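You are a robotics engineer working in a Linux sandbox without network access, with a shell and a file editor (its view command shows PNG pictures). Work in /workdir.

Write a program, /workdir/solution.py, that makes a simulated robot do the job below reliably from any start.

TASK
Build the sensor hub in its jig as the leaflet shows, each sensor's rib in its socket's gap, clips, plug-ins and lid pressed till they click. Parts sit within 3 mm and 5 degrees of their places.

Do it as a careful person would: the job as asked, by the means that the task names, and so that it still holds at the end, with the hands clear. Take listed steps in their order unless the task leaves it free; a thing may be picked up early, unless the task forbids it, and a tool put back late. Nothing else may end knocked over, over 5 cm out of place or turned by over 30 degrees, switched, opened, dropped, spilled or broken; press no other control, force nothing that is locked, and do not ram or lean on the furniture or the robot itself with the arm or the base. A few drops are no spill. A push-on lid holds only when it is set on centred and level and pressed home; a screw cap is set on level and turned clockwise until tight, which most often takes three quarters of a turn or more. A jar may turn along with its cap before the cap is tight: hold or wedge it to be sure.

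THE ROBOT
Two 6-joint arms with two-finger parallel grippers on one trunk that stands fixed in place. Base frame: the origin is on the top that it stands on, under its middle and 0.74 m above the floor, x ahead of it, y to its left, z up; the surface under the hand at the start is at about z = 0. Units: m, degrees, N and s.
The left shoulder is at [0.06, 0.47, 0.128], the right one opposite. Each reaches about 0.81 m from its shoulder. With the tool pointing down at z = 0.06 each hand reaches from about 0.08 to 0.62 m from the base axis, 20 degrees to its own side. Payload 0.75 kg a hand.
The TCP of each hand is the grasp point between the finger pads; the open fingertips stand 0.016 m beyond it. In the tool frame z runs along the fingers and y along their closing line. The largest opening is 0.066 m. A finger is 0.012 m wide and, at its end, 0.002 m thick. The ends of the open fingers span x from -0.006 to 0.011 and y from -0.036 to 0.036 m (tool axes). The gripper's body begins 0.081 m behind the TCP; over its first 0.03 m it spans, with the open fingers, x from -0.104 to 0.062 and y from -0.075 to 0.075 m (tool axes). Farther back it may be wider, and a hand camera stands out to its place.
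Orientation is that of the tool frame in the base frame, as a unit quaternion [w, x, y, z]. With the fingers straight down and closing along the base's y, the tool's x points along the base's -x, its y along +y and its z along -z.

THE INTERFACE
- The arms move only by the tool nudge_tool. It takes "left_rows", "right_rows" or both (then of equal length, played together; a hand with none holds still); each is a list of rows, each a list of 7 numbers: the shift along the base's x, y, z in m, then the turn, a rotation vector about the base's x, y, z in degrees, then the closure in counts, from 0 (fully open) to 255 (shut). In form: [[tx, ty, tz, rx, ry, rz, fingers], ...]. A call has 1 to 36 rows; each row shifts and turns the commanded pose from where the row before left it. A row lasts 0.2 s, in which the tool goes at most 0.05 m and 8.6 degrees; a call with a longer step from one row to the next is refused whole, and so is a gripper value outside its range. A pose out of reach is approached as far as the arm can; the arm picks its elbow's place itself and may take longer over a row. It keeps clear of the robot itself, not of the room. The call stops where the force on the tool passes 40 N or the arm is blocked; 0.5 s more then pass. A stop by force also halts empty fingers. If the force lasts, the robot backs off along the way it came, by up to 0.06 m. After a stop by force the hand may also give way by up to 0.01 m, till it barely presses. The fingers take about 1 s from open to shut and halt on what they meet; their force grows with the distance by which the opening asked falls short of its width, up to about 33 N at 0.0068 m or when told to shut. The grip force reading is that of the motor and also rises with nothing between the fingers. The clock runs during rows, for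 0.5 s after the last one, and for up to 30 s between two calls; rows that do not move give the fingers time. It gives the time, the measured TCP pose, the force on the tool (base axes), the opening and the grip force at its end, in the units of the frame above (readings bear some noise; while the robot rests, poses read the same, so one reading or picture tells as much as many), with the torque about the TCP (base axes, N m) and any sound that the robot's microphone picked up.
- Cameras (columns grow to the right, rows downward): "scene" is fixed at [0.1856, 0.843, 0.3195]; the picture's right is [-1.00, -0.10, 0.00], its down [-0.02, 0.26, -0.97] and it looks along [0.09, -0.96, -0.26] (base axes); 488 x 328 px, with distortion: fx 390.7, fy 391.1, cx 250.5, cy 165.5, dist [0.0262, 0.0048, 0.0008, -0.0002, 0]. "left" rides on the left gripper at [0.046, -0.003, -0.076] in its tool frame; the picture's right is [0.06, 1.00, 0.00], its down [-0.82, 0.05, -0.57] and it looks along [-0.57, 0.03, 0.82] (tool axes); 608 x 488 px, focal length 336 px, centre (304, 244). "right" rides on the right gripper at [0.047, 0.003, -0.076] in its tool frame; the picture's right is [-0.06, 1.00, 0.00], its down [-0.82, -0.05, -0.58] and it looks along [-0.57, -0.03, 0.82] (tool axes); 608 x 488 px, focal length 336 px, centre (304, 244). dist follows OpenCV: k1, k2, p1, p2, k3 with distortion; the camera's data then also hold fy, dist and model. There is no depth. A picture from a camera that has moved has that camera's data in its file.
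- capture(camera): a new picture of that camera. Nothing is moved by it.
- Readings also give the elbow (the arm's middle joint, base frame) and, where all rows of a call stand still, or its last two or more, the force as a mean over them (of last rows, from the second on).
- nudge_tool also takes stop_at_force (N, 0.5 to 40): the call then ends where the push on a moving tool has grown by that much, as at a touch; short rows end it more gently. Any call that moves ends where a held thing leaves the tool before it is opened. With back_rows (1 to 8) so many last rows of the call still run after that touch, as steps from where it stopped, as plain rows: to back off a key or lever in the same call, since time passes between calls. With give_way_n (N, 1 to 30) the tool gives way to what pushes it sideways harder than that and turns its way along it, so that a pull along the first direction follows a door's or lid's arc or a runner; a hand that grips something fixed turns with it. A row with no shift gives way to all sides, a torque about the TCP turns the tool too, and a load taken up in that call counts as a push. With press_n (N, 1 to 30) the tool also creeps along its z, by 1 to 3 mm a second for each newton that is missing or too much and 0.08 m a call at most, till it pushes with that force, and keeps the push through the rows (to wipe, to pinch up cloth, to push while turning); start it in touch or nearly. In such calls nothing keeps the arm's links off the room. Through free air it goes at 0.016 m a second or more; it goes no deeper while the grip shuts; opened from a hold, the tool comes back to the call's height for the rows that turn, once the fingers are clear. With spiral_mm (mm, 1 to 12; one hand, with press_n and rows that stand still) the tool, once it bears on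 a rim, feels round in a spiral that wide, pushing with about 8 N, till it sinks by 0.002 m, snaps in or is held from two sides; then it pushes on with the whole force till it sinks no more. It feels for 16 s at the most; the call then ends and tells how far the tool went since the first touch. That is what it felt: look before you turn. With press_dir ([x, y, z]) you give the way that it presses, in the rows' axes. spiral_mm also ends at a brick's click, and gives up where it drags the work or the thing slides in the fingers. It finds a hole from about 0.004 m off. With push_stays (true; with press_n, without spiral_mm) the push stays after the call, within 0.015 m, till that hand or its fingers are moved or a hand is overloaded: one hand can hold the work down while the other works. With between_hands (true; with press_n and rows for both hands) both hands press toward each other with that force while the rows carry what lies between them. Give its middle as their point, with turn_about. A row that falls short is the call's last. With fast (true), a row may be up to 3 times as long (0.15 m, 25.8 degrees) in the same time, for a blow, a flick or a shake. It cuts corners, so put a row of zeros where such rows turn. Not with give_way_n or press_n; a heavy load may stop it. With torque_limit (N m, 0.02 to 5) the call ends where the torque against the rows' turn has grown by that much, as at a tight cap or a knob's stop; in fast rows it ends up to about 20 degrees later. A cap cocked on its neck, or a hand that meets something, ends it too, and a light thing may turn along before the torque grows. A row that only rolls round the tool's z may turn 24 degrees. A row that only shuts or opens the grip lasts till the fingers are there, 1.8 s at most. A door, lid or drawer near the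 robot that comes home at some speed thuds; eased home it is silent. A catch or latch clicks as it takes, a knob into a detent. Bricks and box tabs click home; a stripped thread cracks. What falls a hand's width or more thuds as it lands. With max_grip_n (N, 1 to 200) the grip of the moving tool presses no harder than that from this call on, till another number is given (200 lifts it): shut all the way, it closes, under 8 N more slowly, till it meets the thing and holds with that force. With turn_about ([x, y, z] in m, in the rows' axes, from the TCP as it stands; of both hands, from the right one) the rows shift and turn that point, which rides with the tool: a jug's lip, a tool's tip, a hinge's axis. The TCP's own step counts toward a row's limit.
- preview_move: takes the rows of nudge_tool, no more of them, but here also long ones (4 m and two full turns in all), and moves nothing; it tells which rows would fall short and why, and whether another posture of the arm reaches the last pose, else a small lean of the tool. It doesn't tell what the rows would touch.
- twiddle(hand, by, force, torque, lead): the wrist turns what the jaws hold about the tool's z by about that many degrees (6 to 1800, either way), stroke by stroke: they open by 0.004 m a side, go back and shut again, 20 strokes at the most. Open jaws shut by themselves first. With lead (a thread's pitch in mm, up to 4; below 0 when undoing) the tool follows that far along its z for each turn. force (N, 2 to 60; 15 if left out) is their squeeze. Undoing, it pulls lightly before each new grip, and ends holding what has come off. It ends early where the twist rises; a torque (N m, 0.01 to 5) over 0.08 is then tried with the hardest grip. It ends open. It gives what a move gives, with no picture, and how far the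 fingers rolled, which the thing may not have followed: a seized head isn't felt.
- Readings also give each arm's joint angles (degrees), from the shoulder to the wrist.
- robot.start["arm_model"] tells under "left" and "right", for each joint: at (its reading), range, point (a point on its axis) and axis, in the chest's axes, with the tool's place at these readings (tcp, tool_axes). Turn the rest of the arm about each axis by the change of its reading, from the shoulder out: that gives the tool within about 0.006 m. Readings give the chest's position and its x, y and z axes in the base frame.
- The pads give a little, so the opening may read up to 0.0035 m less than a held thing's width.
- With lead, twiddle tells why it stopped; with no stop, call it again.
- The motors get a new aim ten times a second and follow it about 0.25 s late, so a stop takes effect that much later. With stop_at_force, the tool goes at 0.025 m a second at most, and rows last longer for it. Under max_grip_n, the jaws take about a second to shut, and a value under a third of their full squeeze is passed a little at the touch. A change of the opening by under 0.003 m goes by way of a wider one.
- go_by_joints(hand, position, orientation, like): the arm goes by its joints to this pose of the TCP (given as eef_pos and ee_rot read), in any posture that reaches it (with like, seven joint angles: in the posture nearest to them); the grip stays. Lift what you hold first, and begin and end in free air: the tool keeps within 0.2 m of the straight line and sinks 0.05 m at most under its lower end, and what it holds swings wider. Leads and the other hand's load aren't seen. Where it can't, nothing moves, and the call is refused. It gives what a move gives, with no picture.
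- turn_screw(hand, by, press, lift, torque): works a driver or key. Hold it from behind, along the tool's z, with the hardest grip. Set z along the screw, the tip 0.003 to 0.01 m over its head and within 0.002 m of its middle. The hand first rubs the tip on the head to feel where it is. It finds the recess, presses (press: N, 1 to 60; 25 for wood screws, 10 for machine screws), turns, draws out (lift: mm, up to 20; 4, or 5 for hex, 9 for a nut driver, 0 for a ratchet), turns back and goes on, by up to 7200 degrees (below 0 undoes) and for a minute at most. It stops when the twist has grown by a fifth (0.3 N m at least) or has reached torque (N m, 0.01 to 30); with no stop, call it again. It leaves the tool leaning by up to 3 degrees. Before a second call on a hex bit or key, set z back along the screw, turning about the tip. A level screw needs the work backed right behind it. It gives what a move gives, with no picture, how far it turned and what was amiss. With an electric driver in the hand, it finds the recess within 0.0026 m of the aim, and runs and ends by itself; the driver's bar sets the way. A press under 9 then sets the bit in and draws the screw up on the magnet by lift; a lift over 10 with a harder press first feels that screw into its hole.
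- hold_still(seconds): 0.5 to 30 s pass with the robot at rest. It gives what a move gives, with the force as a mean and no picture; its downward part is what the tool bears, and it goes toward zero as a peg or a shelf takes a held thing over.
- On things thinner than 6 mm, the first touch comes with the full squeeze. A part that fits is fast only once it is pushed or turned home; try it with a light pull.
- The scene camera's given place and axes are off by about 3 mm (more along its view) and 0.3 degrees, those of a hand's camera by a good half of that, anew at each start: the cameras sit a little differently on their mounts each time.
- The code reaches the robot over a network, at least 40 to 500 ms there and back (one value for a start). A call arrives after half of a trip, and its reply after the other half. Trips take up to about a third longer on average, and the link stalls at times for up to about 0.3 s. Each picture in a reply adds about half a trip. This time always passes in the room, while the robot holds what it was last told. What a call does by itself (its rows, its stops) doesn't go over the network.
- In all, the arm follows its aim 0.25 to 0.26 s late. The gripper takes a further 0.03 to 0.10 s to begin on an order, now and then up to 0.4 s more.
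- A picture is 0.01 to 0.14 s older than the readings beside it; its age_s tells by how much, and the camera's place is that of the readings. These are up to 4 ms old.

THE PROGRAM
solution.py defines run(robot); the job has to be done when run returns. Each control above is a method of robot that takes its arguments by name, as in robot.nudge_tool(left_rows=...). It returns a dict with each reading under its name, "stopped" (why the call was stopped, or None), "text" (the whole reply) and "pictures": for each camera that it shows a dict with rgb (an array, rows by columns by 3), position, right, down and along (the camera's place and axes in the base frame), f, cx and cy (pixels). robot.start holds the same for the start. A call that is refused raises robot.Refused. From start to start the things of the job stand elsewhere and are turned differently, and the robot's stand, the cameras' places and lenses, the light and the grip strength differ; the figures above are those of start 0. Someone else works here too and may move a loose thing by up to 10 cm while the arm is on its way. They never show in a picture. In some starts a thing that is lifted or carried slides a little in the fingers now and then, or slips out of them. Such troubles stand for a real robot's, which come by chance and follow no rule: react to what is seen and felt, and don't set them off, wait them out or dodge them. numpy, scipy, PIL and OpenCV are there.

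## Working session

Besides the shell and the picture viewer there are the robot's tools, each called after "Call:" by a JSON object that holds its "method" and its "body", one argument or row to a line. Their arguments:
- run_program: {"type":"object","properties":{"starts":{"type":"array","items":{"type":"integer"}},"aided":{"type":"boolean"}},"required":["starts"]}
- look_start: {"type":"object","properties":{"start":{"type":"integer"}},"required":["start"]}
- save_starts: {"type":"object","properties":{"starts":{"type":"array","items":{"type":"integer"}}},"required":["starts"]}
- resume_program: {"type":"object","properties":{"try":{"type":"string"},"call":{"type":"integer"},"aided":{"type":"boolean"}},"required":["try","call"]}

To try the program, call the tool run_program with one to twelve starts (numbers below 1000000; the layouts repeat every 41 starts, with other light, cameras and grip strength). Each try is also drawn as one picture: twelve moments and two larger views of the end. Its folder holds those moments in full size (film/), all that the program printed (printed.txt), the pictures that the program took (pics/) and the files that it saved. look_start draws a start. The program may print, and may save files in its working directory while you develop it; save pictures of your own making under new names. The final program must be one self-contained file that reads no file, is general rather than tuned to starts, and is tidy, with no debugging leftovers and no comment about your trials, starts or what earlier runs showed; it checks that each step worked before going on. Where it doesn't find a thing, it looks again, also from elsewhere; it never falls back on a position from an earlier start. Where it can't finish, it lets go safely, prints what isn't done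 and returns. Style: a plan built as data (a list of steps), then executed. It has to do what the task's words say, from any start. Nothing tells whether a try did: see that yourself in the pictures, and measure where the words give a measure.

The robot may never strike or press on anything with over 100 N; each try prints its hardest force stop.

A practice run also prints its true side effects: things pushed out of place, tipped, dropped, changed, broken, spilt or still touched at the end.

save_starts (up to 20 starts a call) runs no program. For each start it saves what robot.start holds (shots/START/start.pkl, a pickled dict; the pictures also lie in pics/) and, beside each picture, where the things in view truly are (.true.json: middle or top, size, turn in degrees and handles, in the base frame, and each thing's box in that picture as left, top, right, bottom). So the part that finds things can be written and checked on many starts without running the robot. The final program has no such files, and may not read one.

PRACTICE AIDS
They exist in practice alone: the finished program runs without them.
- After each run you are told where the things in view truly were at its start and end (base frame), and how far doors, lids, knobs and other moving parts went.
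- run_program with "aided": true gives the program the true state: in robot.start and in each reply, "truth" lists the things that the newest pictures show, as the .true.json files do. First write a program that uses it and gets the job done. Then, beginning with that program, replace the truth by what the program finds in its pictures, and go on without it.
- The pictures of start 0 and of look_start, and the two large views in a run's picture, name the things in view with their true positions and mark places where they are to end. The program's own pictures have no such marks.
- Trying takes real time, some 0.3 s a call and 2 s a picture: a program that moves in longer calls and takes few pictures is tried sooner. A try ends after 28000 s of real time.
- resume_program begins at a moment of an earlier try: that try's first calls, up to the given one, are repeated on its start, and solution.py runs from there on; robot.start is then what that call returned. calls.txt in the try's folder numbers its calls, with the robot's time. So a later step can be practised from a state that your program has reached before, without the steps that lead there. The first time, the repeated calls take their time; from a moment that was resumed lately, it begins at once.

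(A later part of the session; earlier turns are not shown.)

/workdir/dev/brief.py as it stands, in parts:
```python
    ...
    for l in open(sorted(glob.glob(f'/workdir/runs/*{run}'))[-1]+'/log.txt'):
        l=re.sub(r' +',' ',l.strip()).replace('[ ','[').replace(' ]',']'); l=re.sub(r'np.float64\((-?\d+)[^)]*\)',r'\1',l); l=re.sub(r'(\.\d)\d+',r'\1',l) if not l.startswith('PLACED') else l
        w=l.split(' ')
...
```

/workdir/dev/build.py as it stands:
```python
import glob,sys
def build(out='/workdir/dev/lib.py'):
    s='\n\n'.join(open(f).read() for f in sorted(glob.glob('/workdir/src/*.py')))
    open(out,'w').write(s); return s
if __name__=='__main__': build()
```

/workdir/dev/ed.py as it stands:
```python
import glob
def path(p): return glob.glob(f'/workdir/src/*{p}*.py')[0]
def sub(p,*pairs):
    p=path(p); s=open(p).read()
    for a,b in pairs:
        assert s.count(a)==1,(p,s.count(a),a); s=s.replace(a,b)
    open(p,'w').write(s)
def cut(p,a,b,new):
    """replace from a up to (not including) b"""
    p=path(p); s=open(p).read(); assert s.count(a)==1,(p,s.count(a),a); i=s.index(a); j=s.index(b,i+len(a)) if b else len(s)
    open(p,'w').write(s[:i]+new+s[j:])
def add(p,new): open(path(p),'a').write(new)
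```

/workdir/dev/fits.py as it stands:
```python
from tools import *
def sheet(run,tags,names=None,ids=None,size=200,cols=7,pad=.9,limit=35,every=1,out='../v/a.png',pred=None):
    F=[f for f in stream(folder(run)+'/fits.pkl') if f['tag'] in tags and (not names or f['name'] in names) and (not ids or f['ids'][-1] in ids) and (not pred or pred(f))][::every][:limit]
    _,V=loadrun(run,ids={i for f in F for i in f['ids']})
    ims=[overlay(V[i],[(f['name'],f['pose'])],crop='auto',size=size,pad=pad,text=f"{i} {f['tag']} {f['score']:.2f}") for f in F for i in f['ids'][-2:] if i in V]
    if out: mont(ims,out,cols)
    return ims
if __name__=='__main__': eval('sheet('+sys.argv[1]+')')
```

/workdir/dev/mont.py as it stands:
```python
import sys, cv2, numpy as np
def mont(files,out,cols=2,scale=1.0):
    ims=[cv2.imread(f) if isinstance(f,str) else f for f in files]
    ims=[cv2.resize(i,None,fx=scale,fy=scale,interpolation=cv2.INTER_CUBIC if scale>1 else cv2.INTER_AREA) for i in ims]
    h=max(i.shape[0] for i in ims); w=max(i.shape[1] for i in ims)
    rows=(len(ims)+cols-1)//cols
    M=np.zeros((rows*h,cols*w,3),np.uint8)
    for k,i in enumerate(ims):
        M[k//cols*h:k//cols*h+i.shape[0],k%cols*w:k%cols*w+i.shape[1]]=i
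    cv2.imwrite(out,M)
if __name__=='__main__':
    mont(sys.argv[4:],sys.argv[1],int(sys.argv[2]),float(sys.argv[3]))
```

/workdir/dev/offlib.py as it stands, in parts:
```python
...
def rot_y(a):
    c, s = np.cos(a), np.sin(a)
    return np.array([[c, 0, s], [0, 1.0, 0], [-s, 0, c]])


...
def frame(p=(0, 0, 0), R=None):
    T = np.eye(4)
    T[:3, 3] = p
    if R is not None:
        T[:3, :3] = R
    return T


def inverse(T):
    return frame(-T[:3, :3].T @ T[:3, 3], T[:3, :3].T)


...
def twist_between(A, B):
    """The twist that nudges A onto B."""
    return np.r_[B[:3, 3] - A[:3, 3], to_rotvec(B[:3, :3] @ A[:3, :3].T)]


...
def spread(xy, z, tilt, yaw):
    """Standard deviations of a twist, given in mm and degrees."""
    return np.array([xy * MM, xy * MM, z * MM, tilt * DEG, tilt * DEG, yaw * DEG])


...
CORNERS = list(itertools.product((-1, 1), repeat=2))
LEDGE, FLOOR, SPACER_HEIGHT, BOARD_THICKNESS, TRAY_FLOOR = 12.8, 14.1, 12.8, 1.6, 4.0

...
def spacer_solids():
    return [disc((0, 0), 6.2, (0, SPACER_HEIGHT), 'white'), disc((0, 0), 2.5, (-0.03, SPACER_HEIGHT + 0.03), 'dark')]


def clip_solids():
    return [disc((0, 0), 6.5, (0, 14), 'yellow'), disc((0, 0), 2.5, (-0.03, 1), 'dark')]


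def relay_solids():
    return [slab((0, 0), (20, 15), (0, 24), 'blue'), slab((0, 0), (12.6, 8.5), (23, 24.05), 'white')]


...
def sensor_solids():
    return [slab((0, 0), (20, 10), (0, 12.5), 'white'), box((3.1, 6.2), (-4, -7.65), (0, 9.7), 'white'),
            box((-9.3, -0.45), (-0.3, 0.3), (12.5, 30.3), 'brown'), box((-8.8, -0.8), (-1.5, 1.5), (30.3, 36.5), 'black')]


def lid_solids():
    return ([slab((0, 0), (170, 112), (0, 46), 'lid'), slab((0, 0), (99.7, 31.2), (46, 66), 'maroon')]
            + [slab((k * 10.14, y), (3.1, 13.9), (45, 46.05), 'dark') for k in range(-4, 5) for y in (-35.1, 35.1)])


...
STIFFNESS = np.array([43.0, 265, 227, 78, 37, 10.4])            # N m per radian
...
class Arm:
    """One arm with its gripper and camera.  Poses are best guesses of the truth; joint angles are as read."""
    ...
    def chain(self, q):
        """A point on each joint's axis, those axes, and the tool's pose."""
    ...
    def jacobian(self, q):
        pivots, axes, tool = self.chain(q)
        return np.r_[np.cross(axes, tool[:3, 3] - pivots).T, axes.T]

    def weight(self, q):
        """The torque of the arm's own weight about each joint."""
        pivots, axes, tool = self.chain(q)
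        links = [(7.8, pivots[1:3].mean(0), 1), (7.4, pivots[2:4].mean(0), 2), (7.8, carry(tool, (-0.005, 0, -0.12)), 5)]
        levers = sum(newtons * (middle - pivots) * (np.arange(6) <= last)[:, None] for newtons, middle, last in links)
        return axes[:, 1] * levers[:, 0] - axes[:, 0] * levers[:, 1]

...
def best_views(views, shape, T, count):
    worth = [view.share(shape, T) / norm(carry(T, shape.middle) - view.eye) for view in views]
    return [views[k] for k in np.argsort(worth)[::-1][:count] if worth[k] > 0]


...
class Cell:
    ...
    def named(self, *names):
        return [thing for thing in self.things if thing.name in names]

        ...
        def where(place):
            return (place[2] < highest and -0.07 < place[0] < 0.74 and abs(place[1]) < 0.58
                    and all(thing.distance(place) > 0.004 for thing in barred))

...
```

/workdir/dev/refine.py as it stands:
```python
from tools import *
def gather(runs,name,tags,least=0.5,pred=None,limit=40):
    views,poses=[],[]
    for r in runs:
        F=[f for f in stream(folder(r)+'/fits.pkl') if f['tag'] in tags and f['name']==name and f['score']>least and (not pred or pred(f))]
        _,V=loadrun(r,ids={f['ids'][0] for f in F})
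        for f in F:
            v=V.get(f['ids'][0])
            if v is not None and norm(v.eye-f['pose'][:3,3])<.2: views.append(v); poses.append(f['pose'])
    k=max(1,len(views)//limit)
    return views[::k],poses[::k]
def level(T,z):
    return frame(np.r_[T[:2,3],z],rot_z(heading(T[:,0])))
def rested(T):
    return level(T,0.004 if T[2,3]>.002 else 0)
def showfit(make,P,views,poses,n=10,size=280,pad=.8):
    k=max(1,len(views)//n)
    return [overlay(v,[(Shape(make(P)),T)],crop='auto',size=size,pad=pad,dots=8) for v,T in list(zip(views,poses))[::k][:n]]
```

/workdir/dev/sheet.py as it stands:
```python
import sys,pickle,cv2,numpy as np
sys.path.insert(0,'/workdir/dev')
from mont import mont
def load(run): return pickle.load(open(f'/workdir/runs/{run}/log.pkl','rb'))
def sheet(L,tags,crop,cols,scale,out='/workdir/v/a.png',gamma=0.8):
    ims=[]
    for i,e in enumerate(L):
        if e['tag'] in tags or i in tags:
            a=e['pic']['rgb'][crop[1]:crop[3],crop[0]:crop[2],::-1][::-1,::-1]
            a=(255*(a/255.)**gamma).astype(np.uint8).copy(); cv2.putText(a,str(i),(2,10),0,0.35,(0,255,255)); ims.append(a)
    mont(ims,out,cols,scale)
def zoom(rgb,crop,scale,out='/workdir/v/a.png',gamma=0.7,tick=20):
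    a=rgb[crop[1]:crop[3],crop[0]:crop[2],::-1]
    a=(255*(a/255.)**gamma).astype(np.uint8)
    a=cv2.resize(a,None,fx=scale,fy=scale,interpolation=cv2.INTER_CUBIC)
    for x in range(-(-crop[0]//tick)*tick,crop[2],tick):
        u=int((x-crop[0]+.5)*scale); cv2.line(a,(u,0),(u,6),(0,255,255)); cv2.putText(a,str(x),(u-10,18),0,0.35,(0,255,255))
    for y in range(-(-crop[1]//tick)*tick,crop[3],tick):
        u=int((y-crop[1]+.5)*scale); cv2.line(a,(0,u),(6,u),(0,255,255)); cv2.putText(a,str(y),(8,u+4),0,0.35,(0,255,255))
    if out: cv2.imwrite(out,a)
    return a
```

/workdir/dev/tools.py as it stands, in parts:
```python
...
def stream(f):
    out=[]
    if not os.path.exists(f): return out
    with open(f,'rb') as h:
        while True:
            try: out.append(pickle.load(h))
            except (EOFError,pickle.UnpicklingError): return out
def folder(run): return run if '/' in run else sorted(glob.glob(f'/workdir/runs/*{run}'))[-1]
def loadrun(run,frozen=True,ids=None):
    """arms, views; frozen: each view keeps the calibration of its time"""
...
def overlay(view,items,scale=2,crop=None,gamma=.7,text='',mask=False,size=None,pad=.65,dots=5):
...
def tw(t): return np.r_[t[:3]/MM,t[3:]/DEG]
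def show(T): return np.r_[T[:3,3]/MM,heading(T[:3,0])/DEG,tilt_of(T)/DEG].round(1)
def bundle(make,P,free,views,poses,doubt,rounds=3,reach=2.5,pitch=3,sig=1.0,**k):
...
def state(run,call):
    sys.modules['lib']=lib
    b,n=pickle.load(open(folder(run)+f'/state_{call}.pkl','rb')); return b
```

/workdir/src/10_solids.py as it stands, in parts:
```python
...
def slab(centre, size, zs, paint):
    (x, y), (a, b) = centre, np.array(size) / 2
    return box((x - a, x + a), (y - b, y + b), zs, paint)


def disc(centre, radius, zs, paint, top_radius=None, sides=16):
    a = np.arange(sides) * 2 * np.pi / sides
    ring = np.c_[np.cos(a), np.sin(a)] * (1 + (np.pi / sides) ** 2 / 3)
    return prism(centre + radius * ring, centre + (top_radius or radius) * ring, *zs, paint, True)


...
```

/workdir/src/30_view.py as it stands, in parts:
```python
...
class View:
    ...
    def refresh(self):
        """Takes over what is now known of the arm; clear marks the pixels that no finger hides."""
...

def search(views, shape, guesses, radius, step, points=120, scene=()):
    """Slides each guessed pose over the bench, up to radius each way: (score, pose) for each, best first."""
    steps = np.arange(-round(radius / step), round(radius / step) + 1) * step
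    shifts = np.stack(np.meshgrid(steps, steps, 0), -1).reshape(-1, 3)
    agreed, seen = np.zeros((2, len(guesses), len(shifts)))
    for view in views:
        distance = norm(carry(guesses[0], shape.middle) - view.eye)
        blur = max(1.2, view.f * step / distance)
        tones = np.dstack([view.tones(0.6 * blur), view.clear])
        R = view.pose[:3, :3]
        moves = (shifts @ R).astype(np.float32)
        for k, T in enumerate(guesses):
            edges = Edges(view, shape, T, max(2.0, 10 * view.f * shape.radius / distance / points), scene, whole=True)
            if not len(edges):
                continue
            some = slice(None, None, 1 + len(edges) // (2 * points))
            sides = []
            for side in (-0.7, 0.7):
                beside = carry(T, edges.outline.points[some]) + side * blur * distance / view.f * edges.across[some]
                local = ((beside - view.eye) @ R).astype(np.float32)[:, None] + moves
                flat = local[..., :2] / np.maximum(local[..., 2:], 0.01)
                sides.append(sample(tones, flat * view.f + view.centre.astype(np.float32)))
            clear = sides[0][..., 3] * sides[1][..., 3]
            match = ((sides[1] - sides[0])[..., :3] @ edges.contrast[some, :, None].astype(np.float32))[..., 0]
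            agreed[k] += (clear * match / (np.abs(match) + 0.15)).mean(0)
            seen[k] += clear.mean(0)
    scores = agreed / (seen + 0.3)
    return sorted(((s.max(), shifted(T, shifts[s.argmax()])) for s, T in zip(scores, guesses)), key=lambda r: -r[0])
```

```bash
cd /workdir/dev && cat > e.py <<'E'
from ed import *
sub('20_',("12.8, 14.1, 12.8, 1.6, 4.0","12.8, 14.0, 13.1, 1.6, 4.0"),
("[disc((0, 0), 6.2, (0, SPACER_HEIGHT), 'white'), disc((0, 0), 2.5, (-0.03, SPACER_HEIGHT + 0.03), 'dark')]","[disc((0, 0), 6.45, (0, SPACER_HEIGHT), 'white'), disc((0, 0), 3.45, (-0.03, SPACER_HEIGHT + 0.03), 'floor')]"),
("[disc((0, 0), 6.5, (0, 14), 'yellow'), disc((0, 0), 2.5, (-0.03, 1), 'dark')]","""[disc((0, 0), 6.5, (0, 12.4), 'yellow'), disc((0, 0), 6.5, (12.4, 14.3), 'amber', 5.5),
            disc((0, 0), 5.5, (12.4, 14.32), 'yellow'), disc((0, 0), 2.5, (-0.03, 1), 'dark')]"""))
E
python3 e.py; cat > t1.py <<'E'
from refine import *
R=['014_start'+s for s in '19 35 38 3 2 41'.split()]+['010_start35','010_start38']
ims=[]
def relay(P): return [slab((0,0),(P['l'],P['w']),(0,P['h']),'blue'),slab((0,0),(P['ll'],P['lw']),(20,P['h']+.05),'white')]
def sensor(P): return [slab((0,0),(P['l'],P['w']),(0,P['h']),'white'),box((P['r0'],P['r1']),(-4,P['ry']),(0,P['rh']),'white'),box((P['t0'],P['t1']),(P['ty']-.3,P['ty']+.3),(P['h'],P['th']),'brown'),box((P['c0'],P['c1']),(P['cy0'],P['cy1']),(P['th'],P['ch']),'black')]
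def block(P):
    s=[slab((0,0),(P['l'],P['w']),(0,P['h']),'green')]
    for x in np.array((-3,-1,1,3))*P['x']: s+=[disc((x,P['y']),P['r'],(17,P['sh']),'dark',sides=10),slab((x,-P['w']/2),(P['hw'],.1),(P['h0'],P['h1']),'black')]
    return s
def fuse(P): return [slab((0,0),(P['l'],P['w']),(P['z0'],P['z1']),'red'),slab((0,0),(P['L'],P['W']),(P['z1'],P['h']),'red')]+[slab((x*P['x'],0),(P['bl'],P['bw']),(0,P['z0']),'alloy') for x in (-1,1)]
def lid(P): return [slab((0,0),(P['L'],P['W']),(0,P['h']),'lid'),slab((0,0),(P['l'],P['w']),(P['h'],P['H']),'maroon')]+[slab((k*P['p'],y*P['y']),(P['sw'],P['sl']),(P['h']-1,P['h']+.05),'dark') for k in range(-4,5) for y in (-1,1)]
for name,make,P in [('relay',relay,dict(l=20,w=15,h=24,ll=12.6,lw=8.5)),('sensor',sensor,dict(l=20,w=10,h=12.5,r0=3.1,r1=6.2,ry=-7.65,rh=9.7,t0=-9.3,t1=-.45,ty=0,th=30.3,c0=-8.8,c1=-.8,cy0=-1.5,cy1=1.5,ch=36.5)),
  ('block',block,dict(l=25,w=14.1,h=18,x=2.9,y=0,r=2,sh=19.2,hw=3.8,h0=9.8,h1=15.1)),('fuse',fuse,dict(l=18.4,w=3.7,z0=6.7,z1=16.7,L=19,W=4.8,h=19,x=4.7,bl=5.3,bw=1.5)),
  ('lid',lid,dict(L=170,W=112,h=46,l=102,w=33,H=66,p=10.14,y=35.1,sw=3.1,sl=13.9))]:
    v,p=gather(R,name,['refit','held','placed'],least=.3,limit=25); print(name,len(v))
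    if name=='lid': P,p=bundle(make,P,list(P)[2:],v,p,spread(3,.5,.5,5),rounds=5,reach=8,sig=5)
    P,p=bundle(make,P,list(P),v,p,spread(3,.4,1,5),rounds=4); ims+=(showfit(make,P,v,p,5,pad=.7)*5)[:5]
mont(ims,'../v/a.png',5)
E
python3 t1.py | sed 's/np.float64//g'
```

```text
relay 46
scores [0.95 0.78 0.83 0.67 0.97 0.84 0.75 0.69 0.7  0.92 0.92 0.76 0.89 0.74 0.89 0.87 0.88 0.89 0.87 0.88 0.86 0.68 0.91 0.88 0.8  0.83 0.84 0.74 0.98 0.86 0.84 0.82 0.76 0.61 0.96 0.79 0.78 0.78 0.68
 0.7  0.96 0.73 0.79 0.79 0.72 0.67]
l=19.57, w=15.07, h=23.99, ll=12.65, lw=8.35
sensor 29
scores [0.82 0.75 0.7  0.74 0.7  0.73 0.73 0.73 0.75 0.82 0.42 0.41 0.52 0.49 0.5  0.81 0.72 0.73 0.67 0.68 0.66 0.79 0.78 0.74 0.68 0.75 0.72 0.64 0.63]
l=19.89, w=10.12, h=12.41, r0=2.89, r1=5.99, ry=-7.69, rh=9.92(±0.2), t0=-9.66, t1=-0.55, ty=-0.09, th=30.74, c0=-8.81, c1=-0.92, cy0=-1.36, cy1=1.93, ch=36.14
block 16
scores [0.87 0.77 0.81 0.65 0.92 0.86 0.89 0.88 0.87 0.82 0.89 0.91 0.89 0.9  0.86 0.81]
l=25.05, w=13.90, h=17.96(±0.2), x=2.88, y=-0.05, r=2.11, sh=18.97(±0.2), hw=3.57, h0=9.64, h1=14.68
fuse 33
scores [0.86 0.86 0.7  0.85 0.77 0.79 0.92 0.74 0.77 0.8  0.82 0.74 0.79 0.92 0.89 0.82 0.73 0.87 0.72 0.67 0.77 0.9  0.94 0.82 0.76 0.83 0.81 0.8  0.8  0.83 0.82 0.78 0.77]
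l=18.37, w=3.54, z0=6.40, z1=18.23(±0.2), L=19.00, W=5.01, h=18.61, x=4.70, bl=5.22, bw=1.52
lid 12
scores [0.87 0.91 0.89 0.87 0.88 0.91 0.86 0.93 0.92 0.93 0.92 0.93]
h=45.79, l=111.39(±0.4), w=33.96, H=64.07(±0.2), p=10.22, y=36.07, sw=3.13, sl=14.99
scores [0.89 0.93 0.92 0.92 0.93 0.93 0.93 0.94 0.93 0.94 0.93 0.95]
L=170.47(±0.6), W=112.32(±0.4), h=45.56(±0.4), l=111.17(±0.5), w=34.05, H=64.08(±0.3), p=10.24, y=36.22, sw=3.13, sl=15.18
```

View /workdir/v/a.png

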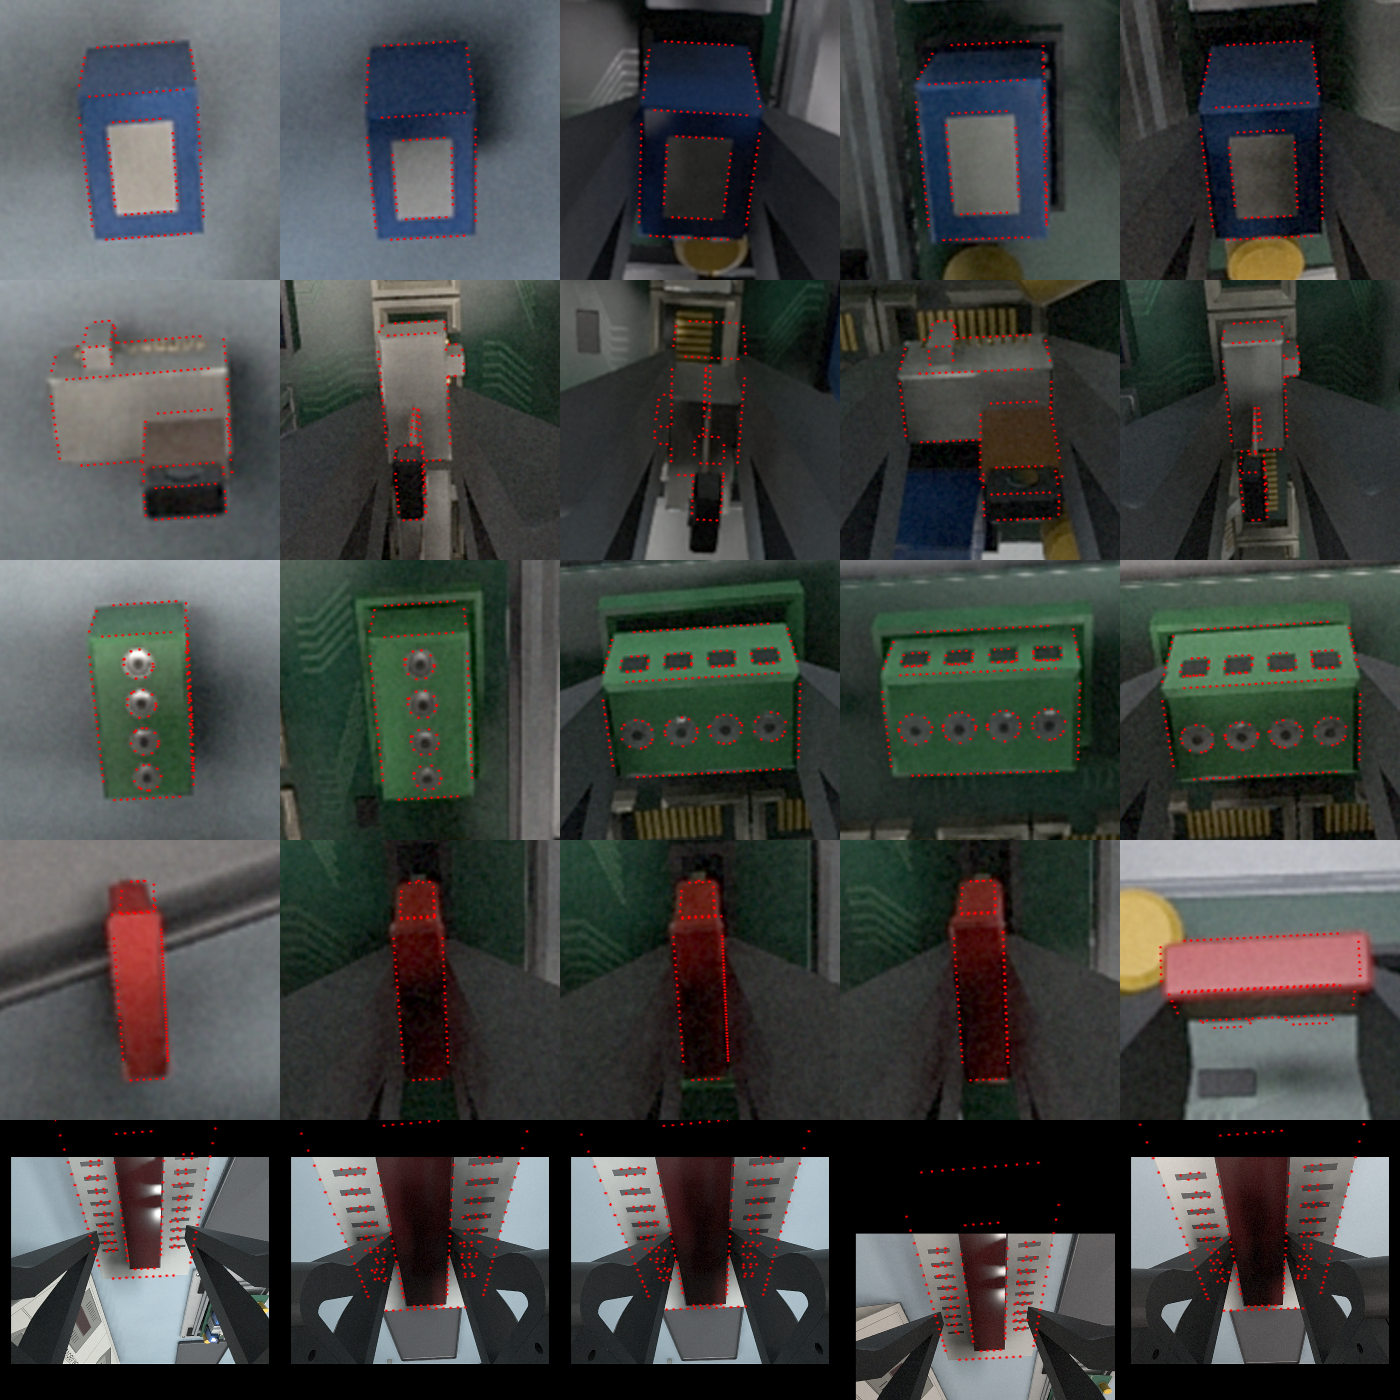

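```bash
cd /workdir/dev && cat > e.py <<'E'
from ed import *
sub('20_',("slab((0, 0), (99.7, 31.2), (46, 66), 'maroon')]","slab((0, 0), (111, 34), (46, 64.2), 'maroon')]"),
("slab((k * 10.14, y), (3.1, 13.9), (45, 46.05), 'dark') for k in range(-4, 5) for y in (-35.1, 35.1)","slab((k * 10.2, y), (3.1, 15), (45, 46.05), 'dark') for k in range(-4, 5) for y in (-36, 36)"),
("box((3.1, 6.2), (-4, -7.65), (0, 9.7), 'white')","box((3, 6.1), (-4, -7.65), (0, 9.8), 'white')"),
("box((-9.3, -0.45), (-0.3, 0.3), (12.5, 30.3), 'brown'), box((-8.8, -0.8), (-1.5, 1.5), (30.3, 36.5)","box((-9.5, -0.5), (-0.3, 0.3), (12.5, 30.5), 'brown'), box((-8.9, -0.9), (-1.5, 1.8), (30.5, 36.4)"),
("slab((0, 0), (20, 15), (0, 24)","slab((0, 0), (19.8, 15), (0, 24)"))
E
python3 e.py; cat > t1.py <<'E'
from fits import *
ims=sheet('014_start38',['refit','held'],['sensor'],ids=range(217,235),out=None,size=200,pad=1.0,limit=14)
ims=(ims+ims)[:14]
b=state('014_start38',73); _,V=loadrun('014_start38',False,ids=set(range(34)))
for v in V.values(): v.arm=[a for a in b.arms if a.side==v.arm.side][0]; v.refresh()
lid=b.named('lid')[0]; vs=best_views(list(V.values()),SHAPES['lid'],lid.pose,7)
f=fit(vs,SHAPES['lid'],lid.pose,spread(3,.5,.2,3)); print(f.score,show(f.pose),show(lid.pose))
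ims+=[overlay(v,[('lid',f.pose)],crop='auto',size=200,pad=.5,dots=8) for v in vs]
mont(ims,'../v/a.png',7)
E
python3 t1.py
```

```text
0.7273672025789263 [ 458.4 -219.9   -0.    90.7    0.2] [ 458.3 -219.8   -0.1   90.8    0. ]
```

View /workdir/v/a.png

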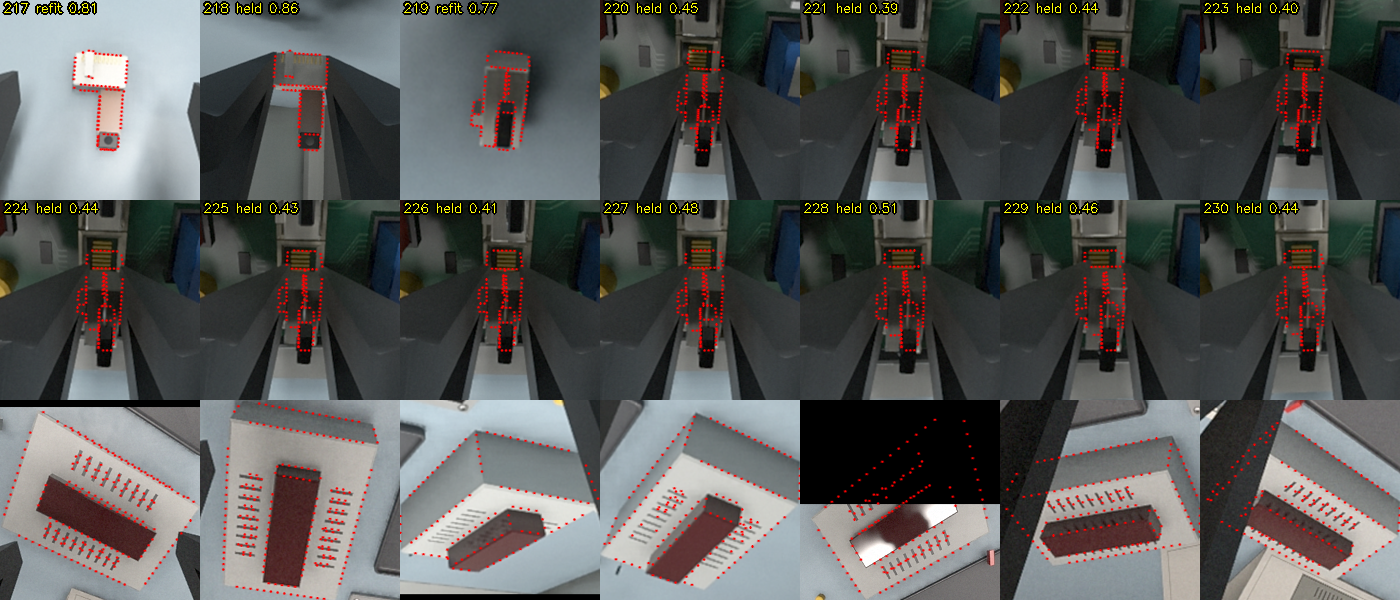

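```bash
cd /workdir/dev && cat > e.py <<'E'
from ed import *
sub('30_',("def search(views, shape, guesses, radius, step, points=120, scene=()):","def search(views, shape, guesses, radius, step, points=120, scene=(), plane=np.eye(3)[:2]):"),
("Slides each guessed pose over the bench, up to radius each way:","Slides each guessed pose up to radius each way in a plane:"),
("np.stack(np.meshgrid(steps, steps, 0), -1).reshape(-1, 3)","np.stack(np.meshgrid(steps, steps), -1).reshape(-1, 2) @ plane"),
("            agreed[k] += (clear","            match = np.where(edges.shadowed[some, None], np.maximum(match, -0.7 * match), match)\n            agreed[k] += (clear"))
E
python3 e.py; cat > t1.py <<'E'
from refine import *
R=['014_start'+s for s in '35 38 3 41'.split()]+['010_start35']
ims=[]
def held(view,shape,hold,scene=()):
    axes=view.tool[:3,:3]
    firm=fit([view],shape,view.tool@hold,np.array([1.5,.4,.4,1,3,1])*spread(1,1,1,1),(8,4,2),3,scene=scene,axes=axes)
    guesses=[view.tool@frame(PAD,rot_y(a*DEG))@frame(-PAD)@hold for a in range(-20,21,5)]
    starts=search([view],shape,guesses,10*MM,.7*MM,scene=scene,plane=axes.T[::2])
    fits=[fit([view],shape,T,np.array([5,.4,4,1,8,1])*spread(1,1,1,1),(5,3,2),3,prior=view.tool@hold,scene=scene,axes=axes) for T in [firm.pose]+[T for _,T in starts[:3]]]
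    return firm,max(fits,key=lambda f:f.score)
for r in R:
    F=[f for f in stream(folder(r)+'/fits.pkl') if f['tag'] in('prior','refit')]
    F=[b for a,b in zip(F,F[1:]) if a['tag']=='refit' and b['tag']=='prior']
    _,V=loadrun(r,ids={f['ids'][0] for f in F})
    for f in F:
        v=V[f['ids'][0]]; hold=inverse(v.tool)@f['pose']; t=time.time()
        a,b=held(v,SHAPES[f['name']],hold)
        d=lambda x:tw(twist_between(hold,inverse(v.tool)@x.pose))[[0,2,4]].round(1)
        print(v.id,f['name'],f'{a.score:.2f}',d(a),f'{b.score:.2f}',d(b),b.count)
        if b.score>a.score+.06: ims+=[overlay(v,[(f['name'],x.pose)],crop='auto',size=230,pad=.9,text=str(v.id)) for x in (a,b)]
print(time.time()-t)
mont(ims[:18],'../v/a.png',6)
E
python3 t1.py | sed 's/  */ /g'
```

```text
35 spacer 0.82 [-0.2 -0. 0.4] 0.82 [-0.1 -0.2 0.3] 63
39 spacer 0.79 [ 0. -0.1 0.4] 0.83 [ 0.1 -0.3 0.4] 64
43 spacer 0.85 [ 0.3 -0.1 0.1] 0.85 [ 0.4 -0.3 0. ] 60
47 spacer 0.77 [-0.4 -0. 0.1] 0.78 [-0.4 -0.1 -0. ] 64
35 spacer 0.84 [0.1 0.1 0.7] 0.84 [-0.1 0.5 0.9] 63
43 spacer 0.86 [-0.7 0.1 1.1] 0.86 [-0.8 0.3 1.2] 61
48 spacer 0.86 [ 0.1 -0.1 0.5] 0.87 [ 0.3 -0.4 0.3] 59
51 spacer 0.87 [-0.2 -0.1 0.9] 0.87 [ 0. -0.6 0.8] 62
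55 board 0.76 [-0.2 -0. 0.2] 0.76 [-0.2 -0. 0.2] 1636
59 clip 0.80 [0.3 0.1 3.3] 0.80 [-2.3 2.9 -0.6] 108
63 clip 0.89 [-0.2 -0.4 1.8] 0.95 [-1.8 4.1 3.8] 103
67 clip 0.76 [-0.3 -0.2 0.6] 0.89 [-2. 4.5 2.8] 99
72 clip 0.77 [0.7 0.2 4.6] 0.84 [-1.2 2.9 2.7] 94
77 relay 0.75 [0.4 0.5 1.3] 0.82 [-0.2 2.2 2. ] 111
81 relay 0.78 [0.2 0.5 1.2] 0.82 [-0.5 2.4 1.7] 113
153 fuse 0.82 [0.9 0. 2.9] 0.88 [0.3 2. 3.7] 35
173 fuse 0.72 [0.4 0. 1.6] 0.82 [-0.3 2.2 2.1] 32
177 block 0.75 [ 1.8 -0.2 2.9] 0.88 [ 3.8 -2.7 5.2] 136
181 sensor 0.69 [0.3 0.1 0.3] 0.72 [-0.6 2.1 -0.2] 137
185 sensor 0.68 [-0.8 -0. -1.1] 0.70 [-0.7 -0.5 -1.4] 148
190 sensor 0.72 [ 1.2 0. -0.6] 0.72 [ 1.1 0.3 -0.6] 131
204 sensor 0.75 [ 0.3 -0. -0.8] 0.75 [ 0.3 -0.2 -0.9] 116
218 sensor 0.86 [ 0.1 0.9 -2.7] 0.90 [-0.5 1.8 -4. ] 170
220 sensor 0.50 [-0. -0. 1.6] 0.65 [-6.8 0.7 -1.9] 125
35 spacer 0.80 [-0.2 -0.2 1.4] 0.81 [ 0. -0.6 1.4] 70
39 spacer 0.81 [-0.5 -0.1 1. ] 0.81 [-0.5 -0.2 0.9] 69
42 spacer 0.80 [-1. -0.2 0.6] 0.82 [-0.8 -0.8 0.5] 69
46 spacer 0.83 [-0.3 -0.3 2.3] 0.86 [ 0.1 -1.2 2.2] 66
50 board 0.72 [ 0.3 -0.1 0.1] 0.72 [ 0.3 -0.1 0.1] 1617
54 clip 0.77 [-0.6 -0.1 0.9] 0.87 [-2. 3.7 2.2] 112
58 clip 0.79 [0.5 0.4 6.8] 0.90 [-2. 3.6 3.6] 111
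62 clip 0.82 [-0.6 -0.2 1.1] 0.86 [-2.1 4.3 3.1] 111
71 clip 0.64 [-0.8 -0. -1. ] 0.73 [ 4.3 -5.7 9.7] 128
76 relay 0.91 [ 0.1 -0.2 1.2] 0.91 [ 0.2 -0.4 1.2] 118
85 relay 0.84 [-0.3 0.3 2.3] 0.86 [-0.5 0.9 2.4] 119
93 fuse 0.93 [-0.3 0.2 0.7] 0.94 [-1. 1.2 -0.4] 101
95 fuse 0.70 [-0. -0.1 1.2] 0.89 [2.9 0.3 9.7] 91
35 spacer 0.80 [0.2 0.1 0.2] 0.79 [0.1 0.2 0.3] 64
43 spacer 0.85 [ 0. -0.1 0.1] 0.86 [ 0.2 -0.5 -0.1] 67
50 spacer 0.82 [ 0.2 -0.1 0.6] 0.84 [ 0.3 -0.3 0.5] 65
0.10814690589904785
```

View /workdir/v/a.png

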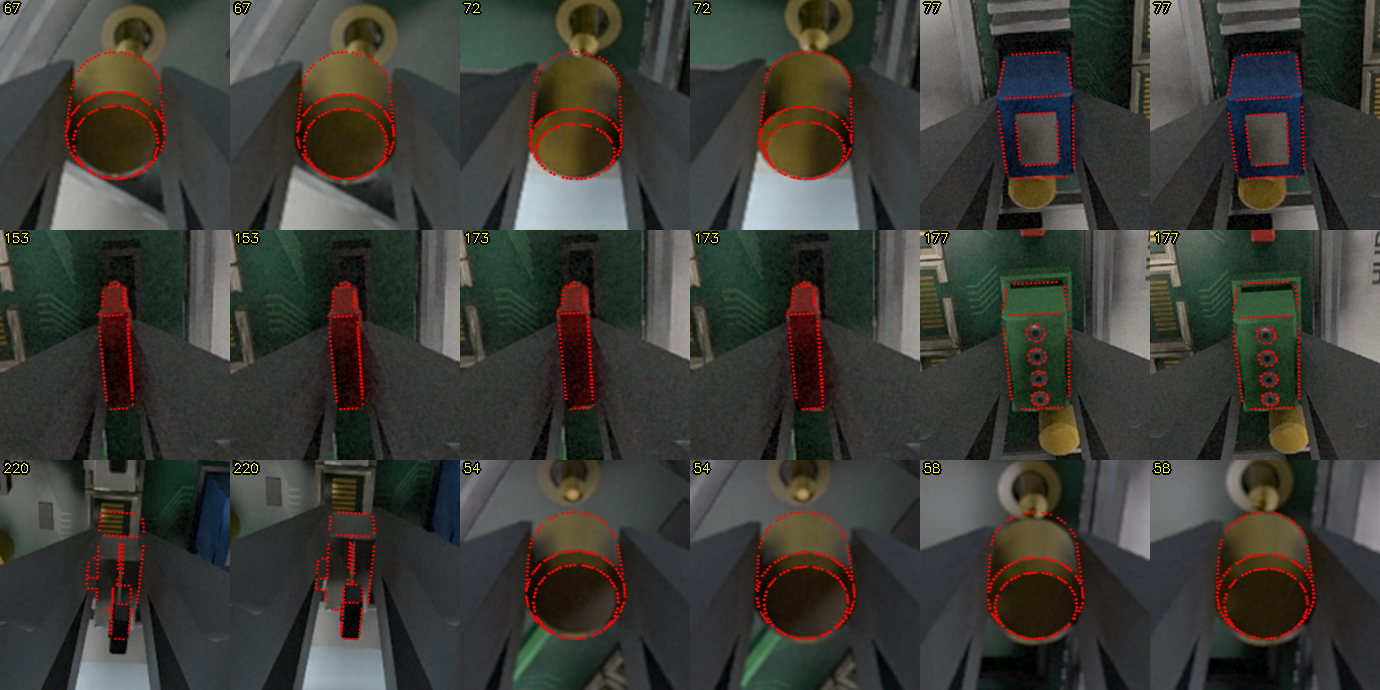

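```bash
cd /workdir/dev && cat >> refine.py <<'E'
def firstheld(runs,name):
    out=[]
    for r in runs:
        F=[f for f in stream(folder(r)+'/fits.pkl') if f['tag'] in('prior','refit')]
        F=[b for a,b in zip(F,F[1:]) if a['tag']=='refit' and b['tag']=='prior' and b['name']==name]
        _,V=loadrun(r,ids={f['ids'][0] for f in F})
        out+=[(V[f['ids'][0]],f['pose']) for f in F]
    return [list(x) for x in zip(*out)]
E
cat > t1.py <<'E'
from refine import *
R=['014_start'+s for s in '38 3'.split()]
def clip(P): return [disc((0,0),P['r'],(0,P['h0']),'yellow'),disc((0,0),P['r'],(P['h0'],P['h']),'amber',P['rt']),disc((0,0),P['rt'],(P['h0'],P['h']+.02),'yellow')]
v,p=firstheld(R,'clip'); ims=[]
for P in (dict(r=6.4,h=14.6,h0=13,rt=5.3),dict(r=6.3,h=15,h0=13.4,rt=5.2)):
    P,q=bundle(clip,P,['r','h','h0','rt'],v,p,spread(3,.3,.5,5),rounds=5,reach=3)
print([tw(twist_between(inverse(a.tool)@b,inverse(a.tool)@c))[[0,2,4]].round(1) for a,b,c in zip(v,p,q)])
ims+=showfit(clip,P,v,q,8,size=170)
v,p=gather(R,'clip',['refit'],pred=lambda f:f['pose'][2,2]>.99); p=[rested(T) for T in p]
P,p=bundle(clip,P,['r','h','h0','rt'],v,p,spread(3,.3,.2,5),rounds=4); ims+=showfit(clip,P,v,p,8,size=170)
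mont(ims,'../v/a.png',8)
E
python3 t1.py | sed 's/  */ /g;s/array//g'
```

```text
scores [0.77 0.93 0.89 0.8 0.89 0.89 0.86 0.68]
r=6.20, h=14.66, h0=12.88, rt=5.14
scores [0.76 0.91 0.88 0.8 0.89 0.89 0.85 0.67]
r=6.19, h=14.70, h0=12.92, rt=5.14
[([-0.2, -0.1, -0.3]), ([-0.1, 0.2, 0.7]), ([0. , 0.3, 0.3]), ([ 0.3, -0. , -0. ]), ([-0.3, 0. , 0. ]), ([-0.5, 0.1, 0.7]), ([-0.4, 0.2, 0.5]), ([-0.1, -0.4, 0.1])]
scores [0.79 0.82 0.83 0.77 0.76 0.82 0.88 0.82]
r=6.47, h=14.91(±0.2), h0=12.39(±0.2), rt=5.40
```

```bash
cd /workdir/dev && cat > t1.py <<'E'
from tools import *
S,D=pickle.load(open(folder('015_start38')+'/exp.pkl','rb'))
R=type('R',(),dict(start=S)); A={s:Arm(R,s) for s in ('left','right')}
for side,a in A.items():
    E=[d for d in D if d['side']==side]; idx=[i for i,d in enumerate(E) if d['tag'].startswith('big')]
    for i in idx:
        G=E[i+2:i+22]
        print(side,E[i]['tag'],np.mean([tw(twist_between(a.chain(d['q'])[2],a.chain(d['aim'])[2])) for d in G],0), 'sag', tw(a.jacobian(G[0]['q'])@(a.weight(G[0]['q'])/STIFFNESS)),a.weight(G[0]['q']))
E
python3 t1.py | sed 's/  */ /g'
```

```text
left big0.3 [ 1.85 -0.85 -0.7 0.7 -0.45 -0.2 ] sag [-4.01 0.68 -8.18 0.27 1.64 0. ] [ 0. 3.56 3.34 0.01 0.03 -0. ]
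left big0.45 [ 1.66 -1.22 2.3 0.63 -0.59 -0.13] sag [ -3.42 0.59 -15.19 0.38 2.26 0. ] [ 0. 6.36 3.44 0.01 0.03 -0. ]
left big0.58 [ 0.73 -1.19 9.26 0.51 -1.11 -0.11] sag [ -1.84 0.33 -22.61 0.47 2.72 0. ] [ 0. 8.62 3.38 0.01 0.03 -0. ]
right big0.3 [ 2.1 1.62 -3.56 -0.85 -0.8 0.13] sag [-3.97 -0.66 -8.17 -0.27 1.64 -0. ] [ 0. 3.57 3.34 -0.01 0.03 0. ]
right big0.45 [ 2.12 1.6 0.15 -0.82 -1.05 0.08] sag [ -3.27 -0.57 -15.17 -0.38 2.26 -0. ] [ 0. 6.36 3.44 -0.01 0.03 0. ]
right big0.58 [ 1.21 1.57 6.04 -0.77 -1.24 0.02] sag [ -1.82 -0.33 -22.57 -0.46 2.72 -0. ] [ 0. 8.64 3.37 -0.01 0.02 0. ]
```

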